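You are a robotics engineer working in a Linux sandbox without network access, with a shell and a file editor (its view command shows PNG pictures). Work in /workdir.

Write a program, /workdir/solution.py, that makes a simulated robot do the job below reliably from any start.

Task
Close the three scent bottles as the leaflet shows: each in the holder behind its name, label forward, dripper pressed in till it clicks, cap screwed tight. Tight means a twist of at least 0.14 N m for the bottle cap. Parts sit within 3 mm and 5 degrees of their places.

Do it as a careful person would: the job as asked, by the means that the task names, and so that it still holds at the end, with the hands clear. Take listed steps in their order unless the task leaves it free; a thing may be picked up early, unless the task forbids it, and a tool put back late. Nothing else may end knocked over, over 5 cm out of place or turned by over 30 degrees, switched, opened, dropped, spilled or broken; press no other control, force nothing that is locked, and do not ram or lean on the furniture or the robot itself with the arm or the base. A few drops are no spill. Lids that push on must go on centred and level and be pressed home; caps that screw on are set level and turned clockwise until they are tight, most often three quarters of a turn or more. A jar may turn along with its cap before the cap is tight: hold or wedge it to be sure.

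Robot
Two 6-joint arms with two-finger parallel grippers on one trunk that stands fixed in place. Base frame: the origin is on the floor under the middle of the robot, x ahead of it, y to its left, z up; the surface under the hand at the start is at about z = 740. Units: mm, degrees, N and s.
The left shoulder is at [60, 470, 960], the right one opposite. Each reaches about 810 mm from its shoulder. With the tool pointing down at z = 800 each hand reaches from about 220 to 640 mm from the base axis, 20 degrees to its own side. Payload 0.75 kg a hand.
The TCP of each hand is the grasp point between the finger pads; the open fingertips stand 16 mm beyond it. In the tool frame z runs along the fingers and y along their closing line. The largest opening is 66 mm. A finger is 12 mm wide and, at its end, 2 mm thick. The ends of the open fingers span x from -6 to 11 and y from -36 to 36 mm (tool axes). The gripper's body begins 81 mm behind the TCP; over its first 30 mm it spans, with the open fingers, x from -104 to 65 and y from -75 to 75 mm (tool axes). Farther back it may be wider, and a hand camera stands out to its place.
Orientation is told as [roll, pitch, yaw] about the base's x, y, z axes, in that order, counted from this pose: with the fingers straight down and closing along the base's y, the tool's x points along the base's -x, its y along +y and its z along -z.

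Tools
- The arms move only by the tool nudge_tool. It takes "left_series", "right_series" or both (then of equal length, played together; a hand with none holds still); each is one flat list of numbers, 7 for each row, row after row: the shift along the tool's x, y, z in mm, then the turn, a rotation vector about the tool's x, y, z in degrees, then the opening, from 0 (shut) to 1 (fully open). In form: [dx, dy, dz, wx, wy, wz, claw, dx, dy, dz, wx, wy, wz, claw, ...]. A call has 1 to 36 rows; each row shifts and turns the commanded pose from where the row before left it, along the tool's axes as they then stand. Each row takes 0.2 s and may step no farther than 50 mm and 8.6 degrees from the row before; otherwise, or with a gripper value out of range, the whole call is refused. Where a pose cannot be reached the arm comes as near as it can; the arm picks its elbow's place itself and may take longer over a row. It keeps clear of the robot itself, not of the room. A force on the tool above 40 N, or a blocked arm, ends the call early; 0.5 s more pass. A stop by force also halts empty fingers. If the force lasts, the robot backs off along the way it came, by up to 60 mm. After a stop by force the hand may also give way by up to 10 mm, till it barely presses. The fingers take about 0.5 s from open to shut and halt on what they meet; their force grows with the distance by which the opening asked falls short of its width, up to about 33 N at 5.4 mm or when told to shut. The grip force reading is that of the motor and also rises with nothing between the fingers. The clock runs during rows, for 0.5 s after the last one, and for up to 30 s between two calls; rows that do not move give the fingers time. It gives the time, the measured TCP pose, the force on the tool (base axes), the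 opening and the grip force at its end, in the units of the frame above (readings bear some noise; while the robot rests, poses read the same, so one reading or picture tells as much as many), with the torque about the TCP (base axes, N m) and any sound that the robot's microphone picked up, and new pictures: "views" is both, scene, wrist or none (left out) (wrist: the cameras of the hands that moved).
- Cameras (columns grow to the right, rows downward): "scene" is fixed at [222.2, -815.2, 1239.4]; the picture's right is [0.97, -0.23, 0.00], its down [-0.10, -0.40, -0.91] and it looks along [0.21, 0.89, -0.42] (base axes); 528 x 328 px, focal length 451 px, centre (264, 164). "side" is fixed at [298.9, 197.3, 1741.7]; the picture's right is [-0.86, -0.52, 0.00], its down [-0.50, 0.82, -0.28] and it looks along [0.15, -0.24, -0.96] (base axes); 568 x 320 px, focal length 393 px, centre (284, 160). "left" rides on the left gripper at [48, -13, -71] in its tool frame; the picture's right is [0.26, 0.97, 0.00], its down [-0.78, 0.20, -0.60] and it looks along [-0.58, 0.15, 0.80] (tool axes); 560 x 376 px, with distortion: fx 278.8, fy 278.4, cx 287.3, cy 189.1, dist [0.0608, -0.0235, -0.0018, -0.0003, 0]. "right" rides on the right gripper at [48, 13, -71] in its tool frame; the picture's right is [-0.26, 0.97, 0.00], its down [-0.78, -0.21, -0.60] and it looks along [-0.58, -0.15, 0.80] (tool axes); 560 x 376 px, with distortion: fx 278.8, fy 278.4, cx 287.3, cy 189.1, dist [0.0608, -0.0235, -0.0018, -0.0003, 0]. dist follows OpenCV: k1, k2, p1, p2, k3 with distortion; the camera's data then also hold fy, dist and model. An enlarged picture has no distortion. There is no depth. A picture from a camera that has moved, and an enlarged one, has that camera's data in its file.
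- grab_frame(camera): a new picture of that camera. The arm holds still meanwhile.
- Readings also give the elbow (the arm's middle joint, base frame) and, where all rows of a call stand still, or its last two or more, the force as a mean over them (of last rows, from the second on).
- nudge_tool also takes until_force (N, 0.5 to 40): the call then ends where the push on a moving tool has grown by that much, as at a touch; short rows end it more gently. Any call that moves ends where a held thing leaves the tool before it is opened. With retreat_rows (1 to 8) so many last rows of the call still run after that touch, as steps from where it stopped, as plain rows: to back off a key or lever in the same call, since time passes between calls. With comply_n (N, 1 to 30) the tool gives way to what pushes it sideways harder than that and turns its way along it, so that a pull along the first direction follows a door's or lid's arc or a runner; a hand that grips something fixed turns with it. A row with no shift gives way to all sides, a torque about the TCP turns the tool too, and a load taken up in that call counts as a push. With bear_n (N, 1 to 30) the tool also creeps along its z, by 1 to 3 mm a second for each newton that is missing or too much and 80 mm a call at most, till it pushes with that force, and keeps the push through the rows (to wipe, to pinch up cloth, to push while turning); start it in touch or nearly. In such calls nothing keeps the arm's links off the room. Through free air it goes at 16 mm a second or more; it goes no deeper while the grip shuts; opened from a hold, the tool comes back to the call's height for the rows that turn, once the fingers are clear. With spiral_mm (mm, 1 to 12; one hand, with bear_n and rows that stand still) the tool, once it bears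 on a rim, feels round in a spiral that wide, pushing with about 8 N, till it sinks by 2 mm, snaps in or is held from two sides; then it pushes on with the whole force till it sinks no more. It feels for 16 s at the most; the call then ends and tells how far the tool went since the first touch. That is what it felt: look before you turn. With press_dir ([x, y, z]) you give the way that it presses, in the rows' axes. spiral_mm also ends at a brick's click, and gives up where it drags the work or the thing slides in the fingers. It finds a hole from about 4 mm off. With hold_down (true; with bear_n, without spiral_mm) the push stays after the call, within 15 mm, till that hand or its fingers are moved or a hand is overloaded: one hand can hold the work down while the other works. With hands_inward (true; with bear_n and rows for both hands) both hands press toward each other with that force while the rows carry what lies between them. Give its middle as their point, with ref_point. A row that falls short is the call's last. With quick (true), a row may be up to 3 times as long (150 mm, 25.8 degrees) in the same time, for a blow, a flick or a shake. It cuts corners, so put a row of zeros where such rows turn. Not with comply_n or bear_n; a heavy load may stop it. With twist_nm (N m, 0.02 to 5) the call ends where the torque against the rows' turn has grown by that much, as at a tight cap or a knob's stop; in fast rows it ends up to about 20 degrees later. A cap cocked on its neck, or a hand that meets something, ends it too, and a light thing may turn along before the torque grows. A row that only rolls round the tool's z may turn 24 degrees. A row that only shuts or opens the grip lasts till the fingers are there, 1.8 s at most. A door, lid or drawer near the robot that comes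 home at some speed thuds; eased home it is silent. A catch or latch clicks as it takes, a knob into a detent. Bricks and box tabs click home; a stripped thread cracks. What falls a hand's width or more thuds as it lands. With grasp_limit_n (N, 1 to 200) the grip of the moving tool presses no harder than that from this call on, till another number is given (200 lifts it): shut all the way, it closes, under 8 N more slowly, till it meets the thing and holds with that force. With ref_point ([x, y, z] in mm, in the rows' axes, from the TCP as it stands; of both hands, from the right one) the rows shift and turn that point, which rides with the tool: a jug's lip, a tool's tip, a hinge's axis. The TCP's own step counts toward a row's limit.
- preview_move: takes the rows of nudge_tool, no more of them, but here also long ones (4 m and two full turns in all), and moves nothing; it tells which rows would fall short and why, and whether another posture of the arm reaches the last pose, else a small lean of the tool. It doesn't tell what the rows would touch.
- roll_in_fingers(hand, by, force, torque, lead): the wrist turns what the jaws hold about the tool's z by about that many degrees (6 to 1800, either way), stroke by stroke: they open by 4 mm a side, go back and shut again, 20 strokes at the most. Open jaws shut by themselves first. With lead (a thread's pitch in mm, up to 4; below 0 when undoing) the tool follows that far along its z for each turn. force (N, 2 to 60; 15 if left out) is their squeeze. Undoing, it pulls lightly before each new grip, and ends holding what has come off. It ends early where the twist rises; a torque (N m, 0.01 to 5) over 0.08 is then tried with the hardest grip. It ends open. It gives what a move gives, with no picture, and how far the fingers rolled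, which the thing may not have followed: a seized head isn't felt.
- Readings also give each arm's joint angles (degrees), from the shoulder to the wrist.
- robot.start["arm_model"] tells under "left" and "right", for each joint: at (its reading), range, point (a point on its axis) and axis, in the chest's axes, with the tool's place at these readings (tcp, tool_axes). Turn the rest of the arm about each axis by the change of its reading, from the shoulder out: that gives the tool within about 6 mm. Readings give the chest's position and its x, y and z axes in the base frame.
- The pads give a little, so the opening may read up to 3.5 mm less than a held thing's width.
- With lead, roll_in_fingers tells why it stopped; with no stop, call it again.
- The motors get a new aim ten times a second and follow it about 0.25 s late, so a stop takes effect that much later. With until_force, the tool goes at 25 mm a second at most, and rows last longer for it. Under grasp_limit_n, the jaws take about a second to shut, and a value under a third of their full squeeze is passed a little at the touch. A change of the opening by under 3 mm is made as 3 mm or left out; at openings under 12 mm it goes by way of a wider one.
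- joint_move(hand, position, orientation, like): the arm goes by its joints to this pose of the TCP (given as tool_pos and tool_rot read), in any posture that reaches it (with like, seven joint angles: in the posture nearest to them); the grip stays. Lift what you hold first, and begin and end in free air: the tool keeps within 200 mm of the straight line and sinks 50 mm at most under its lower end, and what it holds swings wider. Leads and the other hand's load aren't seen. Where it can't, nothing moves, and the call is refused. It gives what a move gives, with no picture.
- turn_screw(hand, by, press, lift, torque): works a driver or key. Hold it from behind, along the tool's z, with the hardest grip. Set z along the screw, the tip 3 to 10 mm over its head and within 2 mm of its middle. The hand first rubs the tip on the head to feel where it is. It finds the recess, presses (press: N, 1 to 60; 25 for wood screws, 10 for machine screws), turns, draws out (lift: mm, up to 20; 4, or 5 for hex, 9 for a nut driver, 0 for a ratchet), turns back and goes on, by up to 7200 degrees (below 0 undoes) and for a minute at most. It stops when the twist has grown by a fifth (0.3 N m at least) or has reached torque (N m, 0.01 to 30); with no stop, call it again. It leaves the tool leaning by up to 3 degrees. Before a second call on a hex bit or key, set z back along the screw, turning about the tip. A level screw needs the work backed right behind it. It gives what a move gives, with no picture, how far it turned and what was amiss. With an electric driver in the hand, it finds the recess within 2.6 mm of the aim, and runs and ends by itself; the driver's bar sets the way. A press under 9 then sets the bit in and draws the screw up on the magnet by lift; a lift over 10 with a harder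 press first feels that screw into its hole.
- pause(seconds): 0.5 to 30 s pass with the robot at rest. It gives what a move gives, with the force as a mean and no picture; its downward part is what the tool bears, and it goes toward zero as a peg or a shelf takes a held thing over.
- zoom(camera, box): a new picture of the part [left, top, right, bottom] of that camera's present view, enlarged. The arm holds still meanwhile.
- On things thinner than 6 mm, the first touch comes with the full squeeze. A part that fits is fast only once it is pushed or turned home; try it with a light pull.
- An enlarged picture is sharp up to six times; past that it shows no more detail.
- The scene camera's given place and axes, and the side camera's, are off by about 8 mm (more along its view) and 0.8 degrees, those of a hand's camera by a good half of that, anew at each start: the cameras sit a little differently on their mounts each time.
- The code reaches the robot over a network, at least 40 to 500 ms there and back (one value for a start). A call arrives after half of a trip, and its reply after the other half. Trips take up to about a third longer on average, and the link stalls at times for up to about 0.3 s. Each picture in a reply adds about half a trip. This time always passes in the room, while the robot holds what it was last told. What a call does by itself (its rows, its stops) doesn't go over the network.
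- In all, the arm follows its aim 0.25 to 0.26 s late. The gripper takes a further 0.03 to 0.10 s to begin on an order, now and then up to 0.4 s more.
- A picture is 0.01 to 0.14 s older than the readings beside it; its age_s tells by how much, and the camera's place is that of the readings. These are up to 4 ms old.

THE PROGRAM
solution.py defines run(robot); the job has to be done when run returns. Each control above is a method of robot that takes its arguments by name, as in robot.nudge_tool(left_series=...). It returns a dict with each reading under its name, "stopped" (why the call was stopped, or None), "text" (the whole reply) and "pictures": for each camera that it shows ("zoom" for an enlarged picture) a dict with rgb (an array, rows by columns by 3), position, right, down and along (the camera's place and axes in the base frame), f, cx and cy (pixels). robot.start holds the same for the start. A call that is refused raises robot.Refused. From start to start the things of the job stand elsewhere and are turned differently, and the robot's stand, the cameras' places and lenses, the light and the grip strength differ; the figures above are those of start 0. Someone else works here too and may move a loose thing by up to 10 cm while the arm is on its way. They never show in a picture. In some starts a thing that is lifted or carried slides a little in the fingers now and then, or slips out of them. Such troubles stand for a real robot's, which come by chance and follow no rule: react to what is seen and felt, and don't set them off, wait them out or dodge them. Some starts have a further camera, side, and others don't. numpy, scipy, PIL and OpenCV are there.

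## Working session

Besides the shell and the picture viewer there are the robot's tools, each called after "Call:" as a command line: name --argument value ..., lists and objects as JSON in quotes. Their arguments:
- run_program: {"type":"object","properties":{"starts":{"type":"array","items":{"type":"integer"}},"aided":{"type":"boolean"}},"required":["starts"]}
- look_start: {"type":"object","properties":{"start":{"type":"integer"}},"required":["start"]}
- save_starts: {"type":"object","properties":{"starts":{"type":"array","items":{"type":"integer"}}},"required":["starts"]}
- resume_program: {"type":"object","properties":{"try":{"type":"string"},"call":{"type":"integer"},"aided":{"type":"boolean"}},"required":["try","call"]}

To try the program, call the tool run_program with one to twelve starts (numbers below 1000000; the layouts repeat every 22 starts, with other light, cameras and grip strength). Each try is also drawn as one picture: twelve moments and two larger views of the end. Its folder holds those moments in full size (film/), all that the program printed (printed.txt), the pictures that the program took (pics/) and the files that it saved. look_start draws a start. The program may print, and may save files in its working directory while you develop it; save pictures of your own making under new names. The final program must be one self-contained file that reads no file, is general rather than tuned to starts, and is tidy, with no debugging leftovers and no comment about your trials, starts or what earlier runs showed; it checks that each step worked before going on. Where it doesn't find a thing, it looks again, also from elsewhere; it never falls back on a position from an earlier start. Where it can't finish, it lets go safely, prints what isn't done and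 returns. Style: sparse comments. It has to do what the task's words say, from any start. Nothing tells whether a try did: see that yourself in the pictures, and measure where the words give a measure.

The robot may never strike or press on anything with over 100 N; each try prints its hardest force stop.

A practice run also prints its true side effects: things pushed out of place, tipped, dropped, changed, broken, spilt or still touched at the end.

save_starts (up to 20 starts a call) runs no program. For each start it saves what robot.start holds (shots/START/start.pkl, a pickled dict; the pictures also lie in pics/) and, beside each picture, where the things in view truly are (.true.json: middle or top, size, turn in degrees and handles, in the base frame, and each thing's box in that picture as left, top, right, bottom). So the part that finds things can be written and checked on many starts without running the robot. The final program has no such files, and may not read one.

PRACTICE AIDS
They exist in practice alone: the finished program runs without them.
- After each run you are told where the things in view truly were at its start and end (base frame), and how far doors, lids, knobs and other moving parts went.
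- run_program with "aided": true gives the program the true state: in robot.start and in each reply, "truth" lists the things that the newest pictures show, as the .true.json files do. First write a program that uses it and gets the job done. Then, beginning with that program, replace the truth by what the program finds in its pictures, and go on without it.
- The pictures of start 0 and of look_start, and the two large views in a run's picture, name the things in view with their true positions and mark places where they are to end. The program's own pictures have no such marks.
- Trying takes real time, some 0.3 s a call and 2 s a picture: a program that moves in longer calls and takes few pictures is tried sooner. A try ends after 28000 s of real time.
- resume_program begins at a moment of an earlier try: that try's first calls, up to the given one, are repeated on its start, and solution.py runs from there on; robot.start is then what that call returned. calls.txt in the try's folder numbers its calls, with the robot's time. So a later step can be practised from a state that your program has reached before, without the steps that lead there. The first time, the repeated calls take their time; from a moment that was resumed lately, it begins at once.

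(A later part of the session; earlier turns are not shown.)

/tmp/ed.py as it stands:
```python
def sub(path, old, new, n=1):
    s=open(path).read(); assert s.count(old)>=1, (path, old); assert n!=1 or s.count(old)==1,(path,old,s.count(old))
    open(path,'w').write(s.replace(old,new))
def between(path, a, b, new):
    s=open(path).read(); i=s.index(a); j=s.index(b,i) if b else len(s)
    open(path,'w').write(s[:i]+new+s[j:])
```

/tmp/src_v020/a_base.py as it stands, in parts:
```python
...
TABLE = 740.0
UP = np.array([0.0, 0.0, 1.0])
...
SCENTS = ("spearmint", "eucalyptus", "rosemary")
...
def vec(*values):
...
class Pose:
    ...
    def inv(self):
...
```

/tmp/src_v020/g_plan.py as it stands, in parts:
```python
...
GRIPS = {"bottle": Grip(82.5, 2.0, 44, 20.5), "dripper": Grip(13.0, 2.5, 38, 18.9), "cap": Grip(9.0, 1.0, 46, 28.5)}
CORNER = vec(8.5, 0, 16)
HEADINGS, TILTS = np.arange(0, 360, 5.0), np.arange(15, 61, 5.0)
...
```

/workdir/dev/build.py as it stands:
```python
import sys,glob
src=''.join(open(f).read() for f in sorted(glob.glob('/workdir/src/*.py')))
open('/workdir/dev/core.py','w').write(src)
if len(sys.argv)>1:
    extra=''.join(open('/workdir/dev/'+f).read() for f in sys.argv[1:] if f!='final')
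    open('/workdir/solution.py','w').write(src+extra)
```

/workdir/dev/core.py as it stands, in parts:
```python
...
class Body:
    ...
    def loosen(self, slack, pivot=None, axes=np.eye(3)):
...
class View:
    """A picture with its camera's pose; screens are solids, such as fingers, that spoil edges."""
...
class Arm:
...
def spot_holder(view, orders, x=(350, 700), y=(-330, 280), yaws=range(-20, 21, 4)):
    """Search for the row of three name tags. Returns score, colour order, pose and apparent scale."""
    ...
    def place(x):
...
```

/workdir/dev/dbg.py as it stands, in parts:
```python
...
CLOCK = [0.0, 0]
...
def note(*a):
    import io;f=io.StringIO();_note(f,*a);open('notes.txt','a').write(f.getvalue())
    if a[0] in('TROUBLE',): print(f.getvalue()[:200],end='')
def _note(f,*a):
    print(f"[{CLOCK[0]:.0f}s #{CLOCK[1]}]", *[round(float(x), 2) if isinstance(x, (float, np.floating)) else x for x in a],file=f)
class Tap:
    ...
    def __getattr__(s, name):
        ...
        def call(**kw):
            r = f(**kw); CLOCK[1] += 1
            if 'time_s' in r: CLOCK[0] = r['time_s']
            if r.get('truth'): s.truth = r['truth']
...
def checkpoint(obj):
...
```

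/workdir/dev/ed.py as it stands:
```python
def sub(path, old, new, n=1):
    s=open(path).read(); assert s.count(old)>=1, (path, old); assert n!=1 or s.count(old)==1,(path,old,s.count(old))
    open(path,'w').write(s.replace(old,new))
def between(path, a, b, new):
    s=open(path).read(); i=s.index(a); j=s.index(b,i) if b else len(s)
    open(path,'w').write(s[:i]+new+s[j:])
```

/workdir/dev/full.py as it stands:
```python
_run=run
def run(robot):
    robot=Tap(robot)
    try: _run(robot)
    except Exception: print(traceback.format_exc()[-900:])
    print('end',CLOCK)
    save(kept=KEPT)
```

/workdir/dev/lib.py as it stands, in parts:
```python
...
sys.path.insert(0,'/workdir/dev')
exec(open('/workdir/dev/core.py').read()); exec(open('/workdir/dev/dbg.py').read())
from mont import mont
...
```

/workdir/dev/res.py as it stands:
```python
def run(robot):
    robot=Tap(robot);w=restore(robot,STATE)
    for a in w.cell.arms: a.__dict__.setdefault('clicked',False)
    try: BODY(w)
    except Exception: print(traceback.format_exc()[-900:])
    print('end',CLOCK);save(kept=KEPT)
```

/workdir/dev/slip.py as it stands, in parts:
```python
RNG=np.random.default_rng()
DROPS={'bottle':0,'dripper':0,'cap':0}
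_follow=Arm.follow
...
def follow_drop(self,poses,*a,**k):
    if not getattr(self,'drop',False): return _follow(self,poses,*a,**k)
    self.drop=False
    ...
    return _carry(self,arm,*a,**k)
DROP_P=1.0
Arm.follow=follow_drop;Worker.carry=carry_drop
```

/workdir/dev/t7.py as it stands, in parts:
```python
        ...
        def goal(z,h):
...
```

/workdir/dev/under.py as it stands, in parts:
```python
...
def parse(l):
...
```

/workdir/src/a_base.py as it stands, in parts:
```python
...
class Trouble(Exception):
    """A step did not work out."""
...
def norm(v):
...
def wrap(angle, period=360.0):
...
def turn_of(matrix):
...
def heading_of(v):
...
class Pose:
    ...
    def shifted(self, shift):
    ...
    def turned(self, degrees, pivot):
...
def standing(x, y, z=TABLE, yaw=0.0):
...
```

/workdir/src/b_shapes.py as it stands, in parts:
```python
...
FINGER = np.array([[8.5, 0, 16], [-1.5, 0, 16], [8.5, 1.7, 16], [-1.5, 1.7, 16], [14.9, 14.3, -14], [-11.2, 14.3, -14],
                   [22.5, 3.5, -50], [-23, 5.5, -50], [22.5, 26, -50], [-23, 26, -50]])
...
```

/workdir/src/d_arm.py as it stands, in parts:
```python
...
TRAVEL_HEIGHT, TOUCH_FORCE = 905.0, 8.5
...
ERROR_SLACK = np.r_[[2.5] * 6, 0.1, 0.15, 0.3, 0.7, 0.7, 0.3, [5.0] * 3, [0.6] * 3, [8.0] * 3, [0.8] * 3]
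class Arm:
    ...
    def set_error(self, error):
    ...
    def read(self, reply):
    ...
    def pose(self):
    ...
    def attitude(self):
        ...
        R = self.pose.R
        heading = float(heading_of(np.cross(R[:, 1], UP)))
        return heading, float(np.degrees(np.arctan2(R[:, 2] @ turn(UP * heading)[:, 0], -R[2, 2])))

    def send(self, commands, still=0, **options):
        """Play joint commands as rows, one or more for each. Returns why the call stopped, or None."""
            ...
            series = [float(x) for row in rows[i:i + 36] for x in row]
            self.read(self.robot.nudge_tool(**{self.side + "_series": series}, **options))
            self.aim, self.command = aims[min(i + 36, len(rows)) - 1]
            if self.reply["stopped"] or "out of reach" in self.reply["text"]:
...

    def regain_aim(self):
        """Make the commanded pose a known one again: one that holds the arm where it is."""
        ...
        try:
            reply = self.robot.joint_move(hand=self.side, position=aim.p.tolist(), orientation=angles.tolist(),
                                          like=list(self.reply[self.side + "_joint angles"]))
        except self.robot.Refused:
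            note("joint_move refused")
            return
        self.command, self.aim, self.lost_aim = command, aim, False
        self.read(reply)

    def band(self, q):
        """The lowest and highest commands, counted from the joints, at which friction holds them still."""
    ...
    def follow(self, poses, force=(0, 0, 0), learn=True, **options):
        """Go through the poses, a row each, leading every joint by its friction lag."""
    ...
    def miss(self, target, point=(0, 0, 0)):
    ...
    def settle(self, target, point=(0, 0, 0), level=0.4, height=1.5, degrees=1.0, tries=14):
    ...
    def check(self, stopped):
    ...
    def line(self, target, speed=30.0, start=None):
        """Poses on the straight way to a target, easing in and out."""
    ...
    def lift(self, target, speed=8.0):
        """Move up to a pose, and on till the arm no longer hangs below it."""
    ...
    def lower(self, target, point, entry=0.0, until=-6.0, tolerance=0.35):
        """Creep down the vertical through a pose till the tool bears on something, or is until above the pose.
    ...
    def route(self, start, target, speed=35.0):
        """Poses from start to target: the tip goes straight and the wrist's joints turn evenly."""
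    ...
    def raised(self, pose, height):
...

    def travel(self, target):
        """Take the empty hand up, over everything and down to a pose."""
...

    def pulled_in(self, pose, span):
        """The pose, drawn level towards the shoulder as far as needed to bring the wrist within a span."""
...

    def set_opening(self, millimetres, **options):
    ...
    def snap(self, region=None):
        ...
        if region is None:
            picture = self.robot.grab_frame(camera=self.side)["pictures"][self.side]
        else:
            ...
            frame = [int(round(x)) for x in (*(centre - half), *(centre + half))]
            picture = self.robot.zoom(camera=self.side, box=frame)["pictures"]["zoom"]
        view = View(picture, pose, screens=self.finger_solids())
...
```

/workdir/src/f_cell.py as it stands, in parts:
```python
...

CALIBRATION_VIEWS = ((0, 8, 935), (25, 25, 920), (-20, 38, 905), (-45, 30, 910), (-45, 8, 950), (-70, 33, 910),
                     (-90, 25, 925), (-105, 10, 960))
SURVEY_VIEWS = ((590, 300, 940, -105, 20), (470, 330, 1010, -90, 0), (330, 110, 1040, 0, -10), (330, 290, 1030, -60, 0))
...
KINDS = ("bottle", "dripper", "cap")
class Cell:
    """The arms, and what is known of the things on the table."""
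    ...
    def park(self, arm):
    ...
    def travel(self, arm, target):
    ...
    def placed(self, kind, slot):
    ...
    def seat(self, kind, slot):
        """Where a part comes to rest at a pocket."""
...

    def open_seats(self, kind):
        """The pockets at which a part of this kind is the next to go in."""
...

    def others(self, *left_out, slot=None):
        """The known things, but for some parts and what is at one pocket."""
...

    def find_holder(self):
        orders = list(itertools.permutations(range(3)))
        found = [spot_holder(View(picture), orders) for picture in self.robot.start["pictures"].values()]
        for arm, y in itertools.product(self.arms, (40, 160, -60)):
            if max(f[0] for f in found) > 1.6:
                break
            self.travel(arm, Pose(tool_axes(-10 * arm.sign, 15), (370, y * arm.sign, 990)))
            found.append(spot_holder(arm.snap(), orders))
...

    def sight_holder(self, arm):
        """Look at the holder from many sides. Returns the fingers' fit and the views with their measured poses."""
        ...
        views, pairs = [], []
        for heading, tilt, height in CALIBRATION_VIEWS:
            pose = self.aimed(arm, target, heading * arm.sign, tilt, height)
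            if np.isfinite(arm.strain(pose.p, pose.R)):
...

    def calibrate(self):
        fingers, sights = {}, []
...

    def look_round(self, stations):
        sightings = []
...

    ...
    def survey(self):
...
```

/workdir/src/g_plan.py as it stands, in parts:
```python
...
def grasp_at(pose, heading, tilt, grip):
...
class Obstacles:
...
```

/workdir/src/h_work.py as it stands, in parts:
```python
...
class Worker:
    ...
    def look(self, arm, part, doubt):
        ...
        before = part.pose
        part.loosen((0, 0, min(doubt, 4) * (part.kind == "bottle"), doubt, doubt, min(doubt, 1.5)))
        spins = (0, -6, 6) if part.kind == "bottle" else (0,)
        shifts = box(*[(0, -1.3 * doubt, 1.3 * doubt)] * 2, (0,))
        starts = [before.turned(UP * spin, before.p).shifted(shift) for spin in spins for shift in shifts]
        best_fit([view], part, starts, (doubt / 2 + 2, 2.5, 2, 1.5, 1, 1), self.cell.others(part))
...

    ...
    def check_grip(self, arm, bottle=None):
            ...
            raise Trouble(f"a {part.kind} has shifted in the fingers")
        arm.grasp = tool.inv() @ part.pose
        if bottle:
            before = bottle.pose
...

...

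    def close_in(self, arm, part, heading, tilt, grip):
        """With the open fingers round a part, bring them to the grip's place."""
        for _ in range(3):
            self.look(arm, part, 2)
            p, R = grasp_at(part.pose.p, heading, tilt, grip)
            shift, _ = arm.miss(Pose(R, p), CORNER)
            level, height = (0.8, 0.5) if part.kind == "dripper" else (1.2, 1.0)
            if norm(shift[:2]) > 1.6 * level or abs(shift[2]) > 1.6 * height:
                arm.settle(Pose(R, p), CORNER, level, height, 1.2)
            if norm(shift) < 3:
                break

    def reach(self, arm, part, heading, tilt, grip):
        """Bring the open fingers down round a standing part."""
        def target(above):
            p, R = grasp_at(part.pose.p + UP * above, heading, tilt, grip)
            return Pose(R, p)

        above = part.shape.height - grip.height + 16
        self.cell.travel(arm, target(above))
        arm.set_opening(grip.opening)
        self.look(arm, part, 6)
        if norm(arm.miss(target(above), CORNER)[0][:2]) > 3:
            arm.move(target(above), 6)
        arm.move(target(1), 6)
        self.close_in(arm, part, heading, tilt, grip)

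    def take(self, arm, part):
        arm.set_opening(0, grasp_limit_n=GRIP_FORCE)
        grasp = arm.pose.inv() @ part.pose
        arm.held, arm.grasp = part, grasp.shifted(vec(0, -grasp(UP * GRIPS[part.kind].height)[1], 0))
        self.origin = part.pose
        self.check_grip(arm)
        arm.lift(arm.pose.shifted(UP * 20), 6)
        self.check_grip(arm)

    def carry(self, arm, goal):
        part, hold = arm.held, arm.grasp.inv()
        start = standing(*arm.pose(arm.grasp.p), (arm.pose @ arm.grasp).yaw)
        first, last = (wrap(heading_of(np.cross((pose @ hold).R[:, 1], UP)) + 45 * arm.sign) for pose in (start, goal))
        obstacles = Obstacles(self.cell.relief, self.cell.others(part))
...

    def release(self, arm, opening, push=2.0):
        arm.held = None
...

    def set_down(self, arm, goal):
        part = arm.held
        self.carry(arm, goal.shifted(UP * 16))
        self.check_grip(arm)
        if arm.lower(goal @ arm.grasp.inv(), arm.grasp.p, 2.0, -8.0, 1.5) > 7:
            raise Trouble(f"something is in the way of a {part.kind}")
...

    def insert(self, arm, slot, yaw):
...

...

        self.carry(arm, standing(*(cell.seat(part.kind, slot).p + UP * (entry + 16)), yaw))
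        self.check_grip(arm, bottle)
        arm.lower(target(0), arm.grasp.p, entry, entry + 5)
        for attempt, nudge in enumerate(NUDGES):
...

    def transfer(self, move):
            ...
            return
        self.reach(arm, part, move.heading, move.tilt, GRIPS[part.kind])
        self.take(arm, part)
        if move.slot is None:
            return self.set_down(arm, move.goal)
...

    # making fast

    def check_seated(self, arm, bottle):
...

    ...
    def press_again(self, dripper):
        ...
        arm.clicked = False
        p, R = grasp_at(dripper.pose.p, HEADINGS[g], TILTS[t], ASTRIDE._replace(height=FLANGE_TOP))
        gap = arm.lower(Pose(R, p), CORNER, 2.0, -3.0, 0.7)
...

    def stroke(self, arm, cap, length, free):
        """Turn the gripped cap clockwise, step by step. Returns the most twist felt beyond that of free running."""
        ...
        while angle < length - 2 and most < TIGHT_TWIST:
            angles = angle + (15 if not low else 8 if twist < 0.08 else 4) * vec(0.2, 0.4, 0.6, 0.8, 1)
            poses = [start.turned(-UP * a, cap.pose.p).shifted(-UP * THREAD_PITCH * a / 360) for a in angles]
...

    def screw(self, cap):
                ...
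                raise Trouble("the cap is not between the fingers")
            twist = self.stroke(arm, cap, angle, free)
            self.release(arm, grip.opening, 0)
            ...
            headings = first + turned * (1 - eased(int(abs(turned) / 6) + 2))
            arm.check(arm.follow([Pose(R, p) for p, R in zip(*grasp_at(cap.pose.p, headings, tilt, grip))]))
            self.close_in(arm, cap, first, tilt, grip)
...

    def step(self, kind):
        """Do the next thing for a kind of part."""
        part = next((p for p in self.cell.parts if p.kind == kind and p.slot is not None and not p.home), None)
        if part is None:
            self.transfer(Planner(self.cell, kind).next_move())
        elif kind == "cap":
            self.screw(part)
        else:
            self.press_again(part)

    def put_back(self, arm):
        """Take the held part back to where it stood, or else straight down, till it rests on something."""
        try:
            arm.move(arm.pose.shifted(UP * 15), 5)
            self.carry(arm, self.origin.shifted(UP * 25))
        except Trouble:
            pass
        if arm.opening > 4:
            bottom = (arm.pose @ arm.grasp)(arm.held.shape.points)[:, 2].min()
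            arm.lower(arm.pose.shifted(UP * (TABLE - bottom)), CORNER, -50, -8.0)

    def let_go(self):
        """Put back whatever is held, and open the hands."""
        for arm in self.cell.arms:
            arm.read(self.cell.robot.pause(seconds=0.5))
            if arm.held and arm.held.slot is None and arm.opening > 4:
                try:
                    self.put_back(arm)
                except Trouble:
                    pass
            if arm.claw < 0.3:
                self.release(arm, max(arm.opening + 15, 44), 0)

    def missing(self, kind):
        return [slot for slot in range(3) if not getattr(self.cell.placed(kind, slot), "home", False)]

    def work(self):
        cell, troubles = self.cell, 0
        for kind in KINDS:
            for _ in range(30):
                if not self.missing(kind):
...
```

```bash
cd /workdir && cat > /tmp/e5.py <<'EOF'
exec(open('/workdir/dev/ed.py').read())
A='/workdir/src/d_arm.py'
between(A,'    def travel(self, target):','    def pulled_in','''    def travel(self, target, height=TRAVEL_HEIGHT):
        """Take the hand up, over everything and down to a pose."""
        if self.pose.p[2] < height - 12:
            self.move(self.raised(self.pose, height), 15)
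            self.regain_aim()
        over = self.raised(target, height)
        down = self.line(target, 20, over) if target.p[2] < height else []
        self.check(self.follow(self.route(self.pose, over, 40) + down))

''')
C='/workdir/src/f_cell.py'
between(C,'    def open_seats(','    def others(','''    def done(self, kind, slot):
        return any(part.kind == kind and part.slot == slot and part.home for part in self.parts)

    def due(self, kind):
        """The pockets at which a part of this kind is the next to be made fast."""
        below = KINDS[:KINDS.index(kind)]
        return [slot for slot in range(3) if not self.done(kind, slot) and all(self.done(k, slot) for k in below)]

    def open_seats(self, kind):
        return [slot for slot in self.due(kind) if not self.placed(kind, slot)]

''')
sub(C,'def sight_holder(self, arm):','def sight_holder(self, arm, offset):')
sub(C,'''        for heading, tilt, height in CALIBRATION_VIEWS:
''','''        for heading, tilt, height in CALIBRATION_VIEWS + offset:
''')
between(C,'    def calibrate(self):','    def look_round(','''    def calibrate(self, offset):
        fingers, sights = {}, []
        for arm in self.arms:
            arm.set_error(np.zeros(len(ERROR_SLACK)))
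            fingers[arm.side], found = self.sight_holder(arm, offset)
            sights += found
        misses = calibrate(self.arms, sights, fingers, self.holder)
        note("calibration", misses.round(1), self.holder.pose.p, self.holder.pose.yaw)
        if np.median(misses) > 4:
            raise Trouble("the arms could not be calibrated on the holder")

    def prepare(self):
        """Find the holder and calibrate on it, from other places if that fails."""
        for attempt, offset in enumerate(vec((0, 0, 0), (8, -4, 25), (-8, 4, 45))):
            try:
                self.find_holder(attempt > 0)
                return self.calibrate(offset)
            except Trouble as trouble:
                print("Trying again:", trouble)
        raise Trouble("the holder could not be measured")

''')
sub(C,'''    def find_holder(self):
        orders = list(itertools.permutations(range(3)))
        found = [spot_holder(View(picture), orders) for picture in self.robot.start["pictures"].values()]
        for arm, y in itertools.product(self.arms, (40, 160, -60)):
            if max(f[0] for f in found) > 1.6:
                break
''','''    def find_holder(self, thorough):
        orders = list(itertools.permutations(range(3)))
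        found = [spot_holder(View(picture), orders) for picture in self.robot.start["pictures"].values()]
        for arm, y in itertools.product(self.arms, (40, 160, -60)):
            if max(f[0] for f in found) > 1.6 and not thorough:
                break
''')
H='/workdir/src/h_work.py'
sub(H,'''        part.loosen((0, 0, min(doubt, 4) * (part.kind == "bottle"), doubt, doubt, min(doubt, 1.5)))
        spins = (0, -6, 6) if part.kind == "bottle" else (0,)
''','''        part.loosen((0, 0, min(doubt, 4) * part.sided, doubt, doubt, min(doubt, 1.5)))
        spins = (0, -6, 6) if part.sided else (0,)
''')
sub(H,'before.turned(UP * spin, before.p)','before.turned(UP * spin, part.centre)')
sub(H,'''        arm.grasp = tool.inv() @ part.pose
        if bottle:''','''        swing = norm(turn_of((tool @ arm.grasp).R @ part.pose.R.T))
        arm.grasp = tool.inv() @ part.pose
        if swing > 10:
            raise Trouble(f"a {part.kind} has turned in the fingers")
        if bottle:''')
between(H,'    def close_in(','    def release(','''    def close_in(self, arm, part, heading, tilt, grip):
        """With the open fingers round a part, bring them to the grip's place."""
        for _ in range(3):
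            self.look(arm, part, 2)
            p, R = grasp_at(part.pose, heading, tilt, grip)
            shift, _ = arm.miss(Pose(R, p), grip.tip)
            level, height = (0.8, 0.5) if part.kind == "dripper" else (1.2, 1.0)
            if norm(shift[:2]) > 1.6 * level or abs(shift[2]) > 1.6 * height:
                arm.settle(Pose(R, p), grip.tip, level, height, 1.2)
            if norm(shift) < 3:
                break

    def reach(self, arm, part, heading, tilt, grip):
        """Bring the open fingers down round a part."""
        def target(above):
            p, R = grasp_at(part.pose.shifted(UP * above), heading, tilt, grip)
            return Pose(R, p)

        above = 16 + part.pose(part.shape.points)[:, 2].max() - target(0)(FINGER[:2])[:, 2].min()
        self.cell.travel(arm, target(above))
        arm.set_opening(grip.opening)
        self.look(arm, part, 6)
        if norm(arm.miss(target(above), grip.tip)[0][:2]) > 3:
            arm.move(target(above), 6)
        arm.move(target(1 if part.upright else 4), 6)
        self.close_in(arm, part, heading, tilt, grip)

    def take(self, move, grip):
        arm, part = move.arm, move.part
        self.reach(arm, part, move.heading, move.tilt, grip)
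        arm.set_opening(0, grasp_limit_n=GRIP_FORCE)
        if arm.opening < 8:
            raise Trouble(f"the fingers have missed a {part.kind}")
        grasp = arm.pose.inv() @ part.pose
        arm.held, arm.grasp = part, grasp.shifted(vec(0, -grasp(UP * grip.height)[1], 0))

    def carry(self, arm, goal):
        """Take the held part to a pose: low over the table if it is upright, else high over everything."""
        part, hold, now = arm.held, arm.grasp.inv(), arm.pose @ arm.grasp
        if max(now.lean, goal.lean) > 20:
            return arm.travel(goal @ hold, TRAVEL_HEIGHT - 20 + norm(arm.grasp(part.shape.points)).max())
        start = standing(*now.p, now.yaw)
        first, last = (wrap((pose @ hold).yaw + 45 * arm.sign) for pose in (start, goal))
        obstacles = Obstacles(self.cell.relief, self.cell.others(part))
        way = [arm.pulled_in(pose @ hold, 599) for pose in carry_way(arm, obstacles, start, goal, last - first, arm.opening)]
        arm.lift(way[0], 12)
        arm.check(arm.follow(way + arm.line(goal @ hold, 8, way[-1])))

    def hover(self, arm, goal, bottle=None):
        """Carry the held part to a pose in free air; again, if it has slid in the fingers on the way."""
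        for _ in range(3):
            before = arm.grasp
            self.carry(arm, goal)
            self.check_grip(arm, bottle)
            if norm(arm.grasp.p - before.p) < 4 and norm(turn_of(arm.grasp.R @ before.R.T)) < 4:
                break

''')
sub(H,'''        self.carry(arm, goal.shifted(UP * 16))
        self.check_grip(arm)
''','''        self.hover(arm, goal.shifted(UP * 16))
''')
sub(H,'''        self.carry(arm, standing(*(cell.seat(part.kind, slot).p + UP * (entry + 16)), yaw))
        self.check_grip(arm, bottle)
''','''        self.hover(arm, standing(*(cell.seat(part.kind, slot).p + UP * (entry + 16)), yaw), bottle)
''')
sub(H,'''        self.reach(arm, part, move.heading, move.tilt, GRIPS[part.kind])
        self.take(arm, part)
''','''        self.take(move, GRIPS[part.kind])
        self.check_grip(arm)
        arm.lift(arm.pose.shifted(UP * 20), 6)
        self.check_grip(arm)
''')
sub(H,'''    # making fast
''','''    def turn_over(self, move):
        """Move a fallen part as planned, then look how everything has come to rest."""
        arm, grip = move.arm, PINCHES[move.part.kind]
        self.take(move, grip)
        self.carry(arm, move.goal.shifted(UP * 22) @ arm.grasp)
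        gap = arm.lower(move.goal, grip.tip, 2.0, -10.0, 1.5)
        note("turned over", gap, arm.opening)
        self.release(arm, grip.opening, 0)
        self.cell.relief = None

    # making fast
''')
sub(H,'grasp_at(dripper.pose.p, HEADINGS','grasp_at(dripper.pose, HEADINGS')
sub(H,'grasp_at(cap.pose.p, headings','grasp_at(cap.pose, headings')
sub(H,'def stroke(self, arm, cap, length, free):','def stroke(self, arm, cap, length, free, careful):')
sub(H,'(15 if not low else 8 if twist < 0.08 else 4)','(3 if careful else 15 if not low else 8 if twist < 0.08 else 4)')
sub(H,'self.stroke(arm, cap, angle, free)','self.stroke(arm, cap, angle, free, firm > 0)')
between(H,'    def step(self, kind):',None,'''    def step(self, kind):
        """Do the next thing for a kind of part."""
        parts = [part for part in self.cell.parts if part.kind == kind and not part.home]
        for part in parts:
            if part.slot is not None:
                return self.screw(part) if kind == "cap" else self.press_again(part)
        for part in parts:
            move = None if part.upright else plan_righting(self.cell, part)
            if move:
                return self.turn_over(move)
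        self.transfer(Planner(self.cell, kind).next_move())

    def put_back(self, arm):
        """Stand the held part on a free spot, or else let it straight down till it rests on something."""
        with suppress(Trouble):
            arm.lift(arm.pose.shifted(UP * 15), 5)
            self.check_grip(arm)
        for _ in range(2):
            with suppress(Trouble):
                self.hover(arm, easiest_spot(self.cell, arm).shifted(UP * 25))
                break
        if arm.opening > 4:
            bottom = (arm.pose @ arm.grasp)(arm.held.shape.points)[:, 2].min()
            arm.lower(arm.pose.shifted(UP * (TABLE - bottom)), CORNER, -50, -8.0)

    def let_go(self):
        """Put down whatever is held, and open the hands."""
        for arm in self.cell.arms:
            arm.read(self.cell.robot.pause(seconds=0.5))
            if arm.held and arm.held.slot is None and arm.opening > 4:
                with suppress(Trouble):
                    self.put_back(arm)
            if arm.claw < 0.3:
                self.release(arm, max(arm.opening + 15, 44), 0)

    def work(self, kind):
        """Make all parts of a kind fast. After any trouble, look round afresh."""
        cell, troubles = self.cell, 0
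        for _ in range(40):
            if not cell.due(kind) or troubles > 7:
                return
            try:
                checkpoint(self)
                if cell.relief is None:
                    cell.survey()
                self.step(kind)
            except Trouble as trouble:
                note("TROUBLE", trouble)
                print("Looking again:", trouble)
                self.let_go()
                troubles, cell.relief = troubles + 1, None


def report(cell):
    if cell.order is None:
        return print("Not done: the holder was not found.")
    undone = [f"{SCENTS[scent]} {kind}" for kind in KINDS for slot, scent in enumerate(cell.order) if not cell.done(kind, slot)]
    print("Not done: " + ", ".join(undone) if undone else "All three bottles are in the holder and closed.")


def run(robot):
    cell = Cell(robot)
    worker = Worker(cell)
    try:
        cell.prepare()
        for kind in KINDS:
            worker.work(kind)
    except Trouble as trouble:
        print("Stopped:", trouble)
    for arm in cell.arms:
        with suppress(Trouble):
            cell.park(arm)
    report(cell)
''')
sub(A,'''            self.read(self.robot.nudge_tool(**{self.side + "_series": series}, **options))
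''','''            self.read(self.call("nudge_tool", **{self.side + "_series": series}, **options))
''')
sub(A,'''    def send(self, commands''','''    def call(self, control, **arguments):
        try:
            return getattr(self.robot, control)(**arguments)
        except self.robot.Refused as refusal:
            raise Trouble(f"{control} was refused: {refusal}") from refusal

    def send(self, commands''')
sub(A,'''        try:
            reply = self.robot.joint_move(hand=self.side, position=aim.p.tolist(), orientation=angles.tolist(),
                                          like=list(self.reply[self.side + "_joint angles"]))
        except self.robot.Refused:
            note("joint_move refused")
            return
        self.command, self.aim, self.lost_aim = command, aim, False
        self.read(reply)
''','''        with suppress(Trouble):
            self.read(self.call("joint_move", hand=self.side, position=aim.p.tolist(), orientation=angles.tolist(),
                                like=list(self.reply[self.side + "_joint angles"])))
            self.command, self.aim, self.lost_aim = command, aim, False
''')
sub(A,'self.robot.zoom(camera=self.side, box=frame)','self.call("zoom", camera=self.side, box=frame)')
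sub(A,'self.robot.grab_frame(camera=self.side)','self.call("grab_frame", camera=self.side)')
sub(A,'''        heading = float(heading_of(np.cross(R[:, 1], UP)))
        return heading''','''        heading = self.pose.yaw
        return heading''')
sub(C,'''CALIBRATION_VIEWS = ((0, 8, 935), (25, 25, 920), (-20, 38, 905), (-45, 30, 910), (-45, 8, 950), (-70, 33, 910),
                     (-90, 25, 925), (-105, 10, 960))''','''CALIBRATION_VIEWS = vec((0, 8, 935), (25, 25, 920), (-20, 38, 905), (-45, 30, 910), (-45, 8, 950), (-70, 33, 910),
                        (-90, 25, 925), (-105, 10, 960))''')
D='/workdir/dev/dbg.py'
sub(D,'''    if a[0] in('TROUBLE',): print(f.getvalue()[:200],end='')
''','')
sub(D,'''            r = f(**kw); CLOCK[1] += 1
''','''            try: r = f(**kw)
            except s.Refused as e: note('REFUSED', name, e); raise
            CLOCK[1] += 1
''')
EOF
python3 /tmp/e5.py; cat > dev/r1.py <<'EOF'
STATE='/workdir/runs/023_start99/state130.pkl'
def BODY(w):
    for kind in KINDS[:2]: w.work(kind)
    report(w.cell)
EOF
ls runs/023_start99/*.pkl; tail -3 runs/023_start99/calls.txt; sed -n 128,138p runs/023_start99/calls.txt | cut -c1-150
```

```text
runs/023_start99/log.pkl
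runs/023_start99/state135.pkl
runs/023_start99/state227.pkl
runs/023_start99/state282.pkl
runs/023_start99/state284.pkl
runs/023_start99/state333.pkl
runs/023_start99/state379.pkl
runs/023_start99/state425.pkl
runs/023_start99/state471.pkl
runs/023_start99/state517.pkl
runs/023_start99/state563.pkl
runs/023_start99/state609.pkl
runs/023_start99/state655.pkl
runs/023_start99/state84.pkl
700 1063.7 s pause
701 1064.8 s pause
702 1068.7 s nudge_tool
128 163.8 s zoom
129 165.4 s nudge_tool
130 169.5 s nudge_tool
131 170.6 s pause
132 171.7 s pause
133 172.5 s joint_move
134 173.3 s nudge_tool
135 174.5 s nudge_tool
136 175.8 s nudge_tool
137 176.6 s joint_move
138 179.8 s nudge_tool
```

```bash
cd /workdir && sed -i 's/state130/state135/' dev/r1.py && python3 dev/build.py dbg.py res.py r1.py && python3 -m pyflakes solution.py 2>/dev/null | head; python3 -c "import ast;ast.parse(open('solution.py').read())"
```

```text
(no output)
```

Call:
resume_program --try "023_start99" --call 135 --aided true

```text
start 99: the program ran to its end; ended at 1028 s after 573 calls; force stops 0; side effects: none; picture: runs/024_start99/film.png
truly, at the start (base frame, mm): spearmint scent bottle middle [513.0, 164.0, 788.0], turned -94.0 degrees; eucalyptus scent bottle middle [587.0, 149.0, 788.0], turned -94.0 degrees; rosemary scent bottle middle [385.0, 65.0, 788.0], turned -116.0 degrees; dripper middle [402.0, -8.0, 752.0], turned 109.0 degrees; bottle cap middle [496.0, -208.0, 755.0], turned 104.0 degrees; dripper middle [411.0, -137.0, 752.0], turned 73.0 degrees; bottle cap middle [632.0, -138.0, 755.0], turned 65.0 degrees; dripper middle [427.0, -233.0, 752.0], turned -58.0 degrees; bottle cap middle [547.0, -271.0, 755.0], turned 12.0 degrees; square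 tube middle [618.0, -330.0, 790.0], turned -87.0 degrees; foot cup middle [448.0, -410.0, 752.0], turned -86.0 degrees; pattern screen middle [543.0, -395.0, 750.0], turned -96.0 degrees; notched rail middle [423.0, 355.0, 750.0], turned -90.0 degrees; notched rail middle [475.0, 355.0, 750.0], turned -90.0 degrees
truly, at the end (base frame, mm): spearmint scent bottle middle [538.0, 42.0, 796.0], turned -90.0 degrees; eucalyptus scent bottle middle [538.0, -30.0, 796.0], turned -90.0 degrees; rosemary scent bottle middle [538.0, -102.0, 796.0], turned -90.0 degrees; dripper middle [538.0, 42.0, 844.0], turned 175.0 degrees; bottle cap middle [500.0, -210.0, 755.0], turned 102.0 degrees; dripper middle [538.0, -30.0, 844.0], turned -9.0 degrees; bottle cap middle [632.0, -138.0, 755.0], turned 65.0 degrees; dripper middle [538.0, -102.0, 844.0], turned -158.0 degrees; bottle cap middle [547.0, -271.0, 755.0], turned 12.0 degrees; scent bottle leaflet middle [800.0, 12.0, 873.0], turned -82.0 degrees; notched rail middle [423.0, 355.0, 750.0], turned -90.0 degrees; light slat middle [448.0, 478.0, 749.0], turned 0.0 degrees; light slat middle [448.0, 526.0, 749.0], turned 0.0 degrees; notched rail middle [475.0, 355.0, 750.0], turned -90.0 degrees; dark slat middle [448.0, 574.0, 749.0], turned 0.0 degrees; square tube middle [618.0, -330.0, 790.0], turned -87.0 degrees
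Not done: spearmint cap, eucalyptus cap, rosemary cap
end [1027.4, 708]
```

```bash
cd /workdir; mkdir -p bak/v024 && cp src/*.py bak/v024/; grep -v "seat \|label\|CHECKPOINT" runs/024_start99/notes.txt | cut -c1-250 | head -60
```

```text
[244s #181] bottle [515. 158.]0:0.79 [589. 143.]0:0.75 [ 404. -134.]0:0.23! [ 523. -398.]0:0.07! [ 407. -129.]90:0.76 [ 407. -129.]90:0.75! [ 516. -400.]90:0.00!
[274s #191] inspect bottle [ 407.9  -129.38  757.98] 90.0 -131.07 0.77 499
[274s #191] dripper [402. -12.]0:0.78 [ 425. -237.]0:0.76 [ 438. -311.]0:0.45! [ 740. -200.]0:0.19! [ 735. -338.]0:0.19! [ 723. -397.]0:-0.06! [ 731. -435.]0:0.04! [ 437. -311.]73:0.93 [ 739. -184.]73:0.20! [ 597. -350.]73:0.27! [642. 399.]73:0.40
[300s #200] inspect dripper [ 437.22 -311.17  750.18] 73.0 82.96 0.97 181
[300s #200] cap [ 632. -145.]0:0.97 [ 545. -277.]0:0.97 [ 499. -215.]0:0.94 [ 561. -519.]0:0.16! [ 502. -515.]0:0.17! [ 534. -491.]0:0.16!
[300s #200] righting bottle [ 407.9  -129.38  757.98] 90.0 -131.07 cost 11.44 right 5.0 -25.0 -> [345.   -70.56 740.  ] 140.0 65.0 0
[323s #205] look bottle [439.38 -93.11 758.33] yaw -131.28 lean [-37.8  -43.06] moved [-0.06  0.08  0.35] 0.93 141
[327s #208] look bottle [439.31 -93.39 758.57] yaw -130.99 lean [-37.58 -43.25] moved [-0.06 -0.29  0.24] 0.99 122
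[330s #212] settled 4 [ 0.33 -0.14  0.42] [-0.34  0.31 -0.01]
[332s #214] look bottle [439.49 -93.15 758.63] yaw -130.94 lean [-37.55 -43.29] moved [0.18 0.24 0.06] 0.99 113
[365s #232] lower -1.4,-2.1,24.4/4 -2.0,-1.7,22.3/3 -2.4,-1.5,21.1/2 -1.8,-0.0,17.9/2 -0.7,0.2,15.6/2 0.5,0.1,12.2/2 0.5,1.3,8.3/2 1.5,2.2,3.9/5 0.3,0.7,4.0/5 -0.5,-0.2,3.8/6 -0.6,-0.3,3.8/6 -0.6,-0.5,3.8/7 -0.6,-1.1,4.0/7 -0.7,-0.9,3.9/10
[365s #232] turned over 3.93 37.8
[438s #280] bottle [342. -67.]0:0.77 [515. 158.]0:0.78 [589. 143.]0:0.78 [ 530. -397.]0:0.07!
[458s #290] inspect bottle [342.58 -67.05 784.1 ] 0.0 49.66 0.88 431
[458s #290] dripper [402. -12.]0:0.74 [ 425. -237.]0:0.73 [ 436. -310.]0:0.49! [ 731. -198.]0:0.05! [ 735. -338.]0:0.20! [ 735. -415.]0:-0.01! [ 733. -433.]0:-0.01! [ 437. -311.]73:0.91 [ 736. -175.]73:0.23! [642. 398.]73:0.43 [ 598. -352.]73:0.27!
[483s #299] inspect dripper [ 437.49 -311.21  750.15] 73.0 82.97 0.97 180
[483s #299] cap [ 632. -145.]0:0.95 [ 545. -277.]0:0.97 [ 499. -215.]0:0.97 [ 562. -527.]0:0.16! [ 533. -491.]0:0.19! [ 503. -500.]0:0.22!
[483s #299] MOVE bottle [515.46 158.43 739.64] yaw -4.14 lean [0. 0.] 0.4 left -59.14 30.0 [539.5   36.44 748.5 ] yaw -0.65 lean [0. 0.] 0
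[494s #303] look bottle [515.89 157.99 739.72] yaw -4.52 lean [0. 0.] moved [ 0.44 -0.44  0.08] 0.75 190
[501s #309] look bottle [515.43 159.05 740.38] yaw -4.53 lean [0. 0.] moved [-0.46  1.05  0.66] 0.82 118
[506s #313] look bottle [515.68 158.81 740.45] yaw -4.39 lean [0. 0.] moved [ 0.25 -0.23  0.07] 0.78 156
[509s #316] grip bottle [517.15 158.06 740.25] yaw -4.12 lean [-0.77  0.33] slid [ 1.54 -0.71 -0.2 ] 0.86 128 19.8 32.9
[515s #319] grip bottle [516.14 158.74 759.14] yaw -3.84 lean [-0.24  0.07] slid [-0.51  0.4   0.06] 0.85 128 19.8 33.0
[523s #323] grip bottle [536.73  35.08 785.02] yaw -0.77 lean [ 0.42 -0.06] slid [-0.22  0.22 -0.02] 0.92 127 19.8 32.6
[527s #328] lower 2.8,1.4,36.5/-3 0.1,0.2,33.7/-2 0.6,-0.2,31.2/-0 -0.9,0.8,30.8/1 -2.7,1.3,29.3/3 0.2,-0.6,21.5/0
[528s #330] grip bottle [539.17  36.97 769.63] yaw -0.43 lean [0.36 0.03] slid [ 0.03 -0.03 -0.02] 0.91 127 19.8 32.5
[541s #343] lower 0.3,-0.5,21.1/1 1.1,0.5,20.9/1 0.0,0.7,20.1/1 -0.3,0.7,19.8/2 0.3,-0.6,17.1/2 0.6,0.1,15.8/3 -0.2,0.2,14.6/3 -0.6,0.3,12.6/4 -0.2,-0.0,9.3/2 0.4,-0.1,6.4/3 -0.7,0.2,3.7/4 -0.8,0.2,0.6/4 -1.4,0.9,0.3/8 -2.1,2.0,0.2/11
[541s #343] inserted bottle 0.24 False
[544s #347] look bottle [539.45  36.42 749.1 ] yaw -0.66 lean [0. 0.] moved [-0.04 -0.02  0.36] 0.8 155
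[544s #347] seated [-0.04 -0.02  0.6 ] yaw -0.01 lean [0. 0.]
[544s #347] MOVE bottle [342.58 -67.05 736.1 ] yaw -130.34 lean [0. 0.] 0.46 right -50.34 25.0 [ 537.85 -107.55  748.5 ] yaw -0.65 lean [0. 0.] 2
[558s #353] look bottle [343.1  -69.33 735.73] yaw -130.23 lean [0. 0.] moved [ 0.52 -2.29 -0.37] 0.77 166
[565s #359] look bottle [342.06 -68.02 736.68] yaw -130.91 lean [0. 0.] moved [-1.04  1.32  0.95] 0.96 110
[569s #362] look bottle [342.14 -68.18 737.14] yaw -131.25 lean [0. 0.] moved [ 0.08 -0.16  0.46] 0.84 138
[572s #365] grip bottle [342.69 -67.61 737.36] yaw -131.44 lean [-0.39  0.27] slid [-0.06  0.08  0.22] 0.91 103 20.1 33.0
[576s #368] grip bottle [344.61 -64.16 762.53] yaw -130.89 lean [-0.73 -0.38] slid [-0.02  0.41  0.09] 0.93 102 20.1 33.1
[587s #373] grip bottle [ 539.21 -106.06  787.91] yaw -1.13 lean [-0.19 -0.52] slid [ 0.27  0.36 -0.07] 0.93 104 20.1 33.1
[592s #378] lower -1.4,-1.5,39.4/-1 -2.8,-1.6,39.0/3 -0.8,-0.8,35.8/2 -0.1,-1.2,32.7/2 0.4,0.7,29.8/2 1.9,2.0,25.7/-1
[593s #380] grip bottle [ 536.16 -108.56  773.97] yaw -0.73 lean [ 0.22 -0.35] slid [ 0.02  0.67 -0.2 ] 0.89 104 20.1 34.0
[610s #401] lower 1.7,1.0,25.5/-0 2.1,1.3,24.0/1 0.2,0.0,22.8/-1 -0.8,-0.2,21.6/-1 0.0,-0.1,21.8/-3 -0.0,-0.4,22.0/-2 -0.9,-0.6,22.1/-0 -1.0,-1.2,22.4/-2 -0.4,0.3,18.7/-4 -0.2,0.2,18.9/-3 -0.5,-0.6,18.8/-2 -0.3,-0.4,16.7/-2 -0.2,-0.4,16.2/-1 -0.3,-0.
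[610s #401] inserted bottle -0.38 False
[614s #405] look bottle [ 537.36 -107.83  748.86] yaw -0.02 lean [0. 0.] moved [-0.49 -0.28  0.74] 0.89 124
[614s #405] seated [-0.49 -0.28  0.36] yaw 0.64 lean [0. 0.]
[614s #405] MOVE bottle [589.16 142.87 741.9 ] yaw -3.02 lean [0. 0.] 2.46 left -68.02 40.0 [538.67 -35.56 748.5 ] yaw -0.65 lean [0. 0.] 1
[626s #412] look bottle [589.79 142.84 740.87] yaw -5.18 lean [0. 0.] moved [ 0.63 -0.03 -1.03] 0.78 193
[633s #418] look bottle [589.44 143.47 741.81] yaw -5.67 lean [0. 0.] moved [-0.35  0.63  0.95] 0.9 110
[637s #421] look bottle [589.33 143.91 742.09] yaw -4.92 lean [0. 0.] moved [-0.11  0.44  0.28] 0.74 155
[640s #424] grip bottle [590.35 144.58 742.24] yaw -4.92 lean [ 0.16 -0.55] slid [0.05 0.27 0.15] 0.95 120 20.1 33.0
[644s #427] grip bottle [592.41 142.22 762.38] yaw -4.68 lean [ 0.05 -0.07] slid [ 0.04 -0.14 -0.03] 0.95 120 20.1 33.0
[656s #431] grip bottle [538.77 -38.29 787.07] yaw -0.49 lean [0.04 0.54] slid [-0.48  0.2   0.08] 0.9 118 20.1 33.5
[660s #436] lower -0.1,2.7,38.6/4 0.5,2.4,37.2/1 0.3,0.6,35.6/2 -0.6,-0.5,32.0/2 -0.3,-0.6,29.4/2 -0.2,-0.8,26.5/3
[661s #438] grip bottle [538.36 -34.6  774.33] yaw -0.58 lean [0.25 0.25] slid [-0.03  0.06 -0.07] 0.9 119 20.1 33.2
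[676s #454] lower 0.3,-1.0,25.8/3 1.4,-2.0,19.6/2 0.5,-1.3,17.4/0 0.4,-0.7,13.7/0 -0.2,-0.5,12.6/2 -0.5,-0.4,9.5/2 -0.9,0.7,9.1/4 -1.5,1.4,7.6/4 -0.9,1.3,1.1/1 -0.9,1.6,1.0/1 -1.0,1.3,0.7/1 -1.1,1.4,0.6/5 -1.1,1.2,0.6/5 -1.0,1.1,0.6/7 -1.0,1.2,0.7/6 
[676s #454] inserted bottle 0.73 False
[679s #458] look bottle [538.64 -34.52 748.92] yaw -0.54 lean [0. 0.] moved [-0.03  1.04 -0.31] 0.73 156
[679s #458] seated [-0.05  1.04  0.42] yaw 0.12 lean [0. 0.]
[679s #458] righting dripper [ 437.49 -311.21  750.15] 73.0 82.97 cost 4.24 right 0.0 -35.0 -> [ 415.   -140.56  740.  ] 100.0 35.0 0
[709s #465] look dripper [ 435.84 -322.65  746.62] yaw 82.86 lean [ 6.81 54.37] moved [-0.25 -0.04 -0.03] 1.0 73
[713s #468] look dripper [ 435.92 -323.01  746.71] yaw 82.89 lean [ 6.78 54.38] moved [ 0.09 -0.36  0.1 ] 0.97 85
[717s #473] settled 5 [-0.27 -0.37  0.15] [-0.23  0.34  0.05]
```

View /workdir/runs/024_start99/film.png

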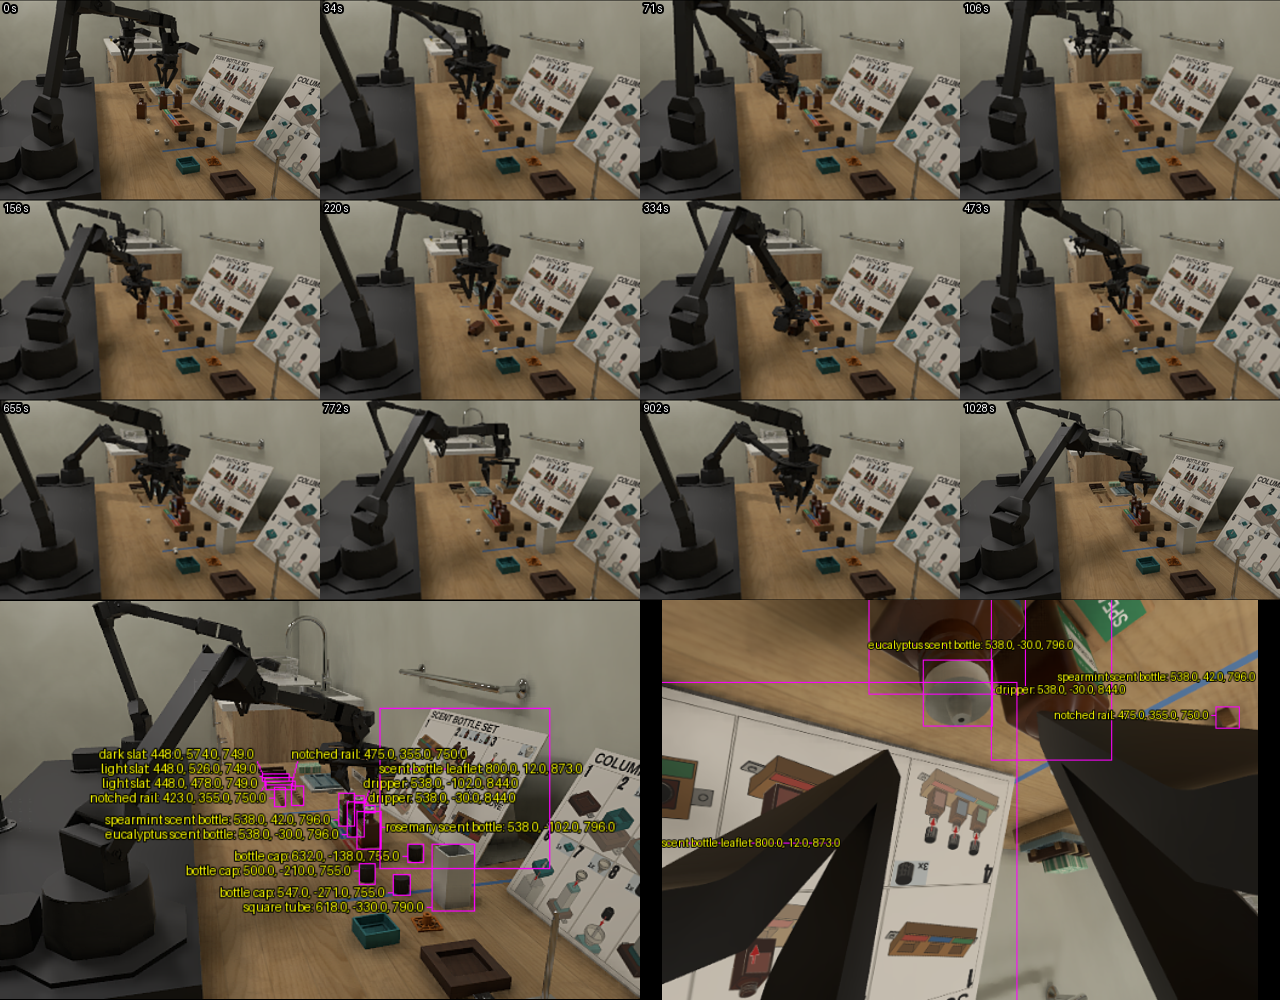

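```bash
cd /workdir && cat > dev/jump.py <<'EOF'
import sys,glob,re,numpy as np
for r in sys.argv[1:]:
    out={}
    for run in sorted(glob.glob(f'/workdir/runs/{r}_start*')):
        kind=None
        for l in open(run+'/notes.txt'):
            if '] MOVE' in l: kind=l.split()[3]
            if '] lower' in l and kind:
                T=np.array([[float(x) for x in re.split('[,/]',t)] for t in l.split()[3:]])
                if len(T)<3: continue
                d=-np.diff(T[:,2]);e={'bottle':21.5,'dripper':12,'cap':13.5}[kind]
                o=out.setdefault(kind,[[],[],[],[]]);o[0]+=list(d);o[1].append(len(T))
                if T[0,2]>e-1 and T[-1,2]<e-3:
                    i=np.argmax(T[:,2]<e);o[2].append(max(np.hypot(*T[i,:2]),np.hypot(*T[max(i-1,0),:2])))
                o[3].append(T[0,2]<e+1.5 and T[-1,2]<e-3)
    for k,(d,n,x,low) in out.items():
        d=np.array(d);print(r,k,'steps>4.5: %.3f >6: %.3f max %.1f'%((d>4.5).mean(),(d>6).mean(),d.max()),'len %.1f'%np.mean(n),'entry err',np.percentile(x,[50,80,100]).round(2),'started low',sum(low),len(x))
EOF
python3 dev/jump.py 020 021 023 024; for k in dripper cap; do python3 dev/rel.py 023 $k | tail -12; done
```

```text
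020 bottle steps>4.5: 0.051 >6: 0.015 max 10.0 len 12.2 entry err [1.62 2.46 4.39] started low 10 28
020 dripper steps>4.5: 0.041 >6: 0.015 max 8.7 len 10.9 entry err [1.39 1.75 4.92] started low 5 31
020 cap steps>4.5: 0.040 >6: 0.015 max 41.4 len 12.4 entry err [ 1.37  2.12 13.73] started low 2 32
021 bottle steps>4.5: 0.048 >6: 0.017 max 10.1 len 12.2 entry err [1.71 2.99 7.13] started low 17 35
021 dripper steps>4.5: 0.034 >6: 0.011 max 8.8 len 12.1 entry err [1.48 2.51 4.53] started low 7 36
021 cap steps>4.5: 0.030 >6: 0.007 max 7.2 len 15.4 entry err [1.07 1.82 2.73] started low 1 40
023 bottle steps>4.5: 0.043 >6: 0.024 max 9.6 len 14.1 entry err [1.79 2.77 2.94] started low 5 11
023 dripper steps>4.5: 0.040 >6: 0.022 max 9.3 len 13.4 entry err [1.21 1.57 1.93] started low 1 9
023 cap steps>4.5: 0.035 >6: 0.012 max 7.4 len 11.2 entry err [1.2  1.41 2.55] started low 0 9
024 bottle steps>4.5: 0.053 >6: 0.040 max 7.8 len 11.7 entry err [1.3  1.91 2.44] started low 1 4
024 dripper steps>4.5: 0.067 >6: 0.050 max 9.6 len 11.0 entry err [1.56 1.9  2.13] started low 1 2
96 right 1 20.0 err tool [-0.6 -0.1  0.8] tilt [1.  1.4] 2 [1]
96 right 41 30.0 err tool [ 0.3  0.8 -0.6] tilt [1.  0.3] 2 [0]
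96 right 1 25.0 err tool [-1.1 -0.4  0.2] tilt [3.  2.1] 2 [1]
97 right 35 25.0 err tool [-1.7 -0.5  1.5] tilt [4.  1.2] 1 [2]
97 left -38 30.0 err tool [0. 0. 0.] tilt [0. 0.] 0 [1]
97 right 40 35.0 err tool [0. 0. 0.] tilt [0. 0.] 0 [1]
98 right 33 25.0 err tool [-0.1  0.5 -0.4] tilt [0.5 0.6] 2 [1]
98 left -41 30.0 err tool [-0.8 -0.   0.2] tilt [1.  0.2] 2 [1]
98 right 58 30.0 err tool [-0.4 -0.1 -0.4] tilt [1.  0.3] 2 [1]
96 right 1 25.0 err tool [ 0.5  0.  -0.4] tilt [1.  0.8] 2 [-1]
96 right 41 20.0 err tool [0.6 0.6 0. ] tilt [1.5 1.1] 2 [0]
96 right 71 30.0 err tool [ 1.5  0.3 -0.7] tilt [1.  0.3] 2 [-1]
97 right 35 25.0 err tool [0. 0. 0.] tilt [0. 0.] 0 [0]
97 right 55 30.0 err tool [0. 0. 0.] tilt [0. 0.] 0 [0]
97 left -74 45.0 err tool [0. 0. 0.] tilt [0. 0.] 0 [0]
98 right 38 25.0 err tool [ 0.7 -0.1 -0.2] tilt [1.  0.6] 2 [0]
98 right 53 30.0 err tool [ 0.4  0.2 -0.4] tilt [1.  0.4] 2 [-1]
98 right 47 40.0 err tool [ 0.2  0.1 -0.4] tilt [0.5 0.5] 2 [-1]
```

```bash
cd /workdir && python3 - <<'EOF'
exec(open('/workdir/dev/ed.py').read())
S='/workdir/dev/slip.py'
sub(S,"DROPS={'bottle':0,'dripper':0,'cap':0}","DROPS={'bottle':1,'dripper':1,'cap':1}")
sub(S,"if not getattr(self,'drop',False): return","if not getattr(self,'drop',False) or len(poses)<16 or not self.held: return")
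sub(S,"DROP_P=1.0","""DROP_P=0.35
_hover=Worker.hover;FAULTS=[1]
def hover_fault(self,arm,goal,bottle=None):
    _hover(self,arm,goal,bottle)
    if FAULTS[0] and RNG.random()<0.1: FAULTS[0]=0;raise Trouble('practice fault')
Worker.hover=hover_fault""")
EOF
python3 dev/build.py dbg.py slip.py full.py
```

```text
(no output)
```

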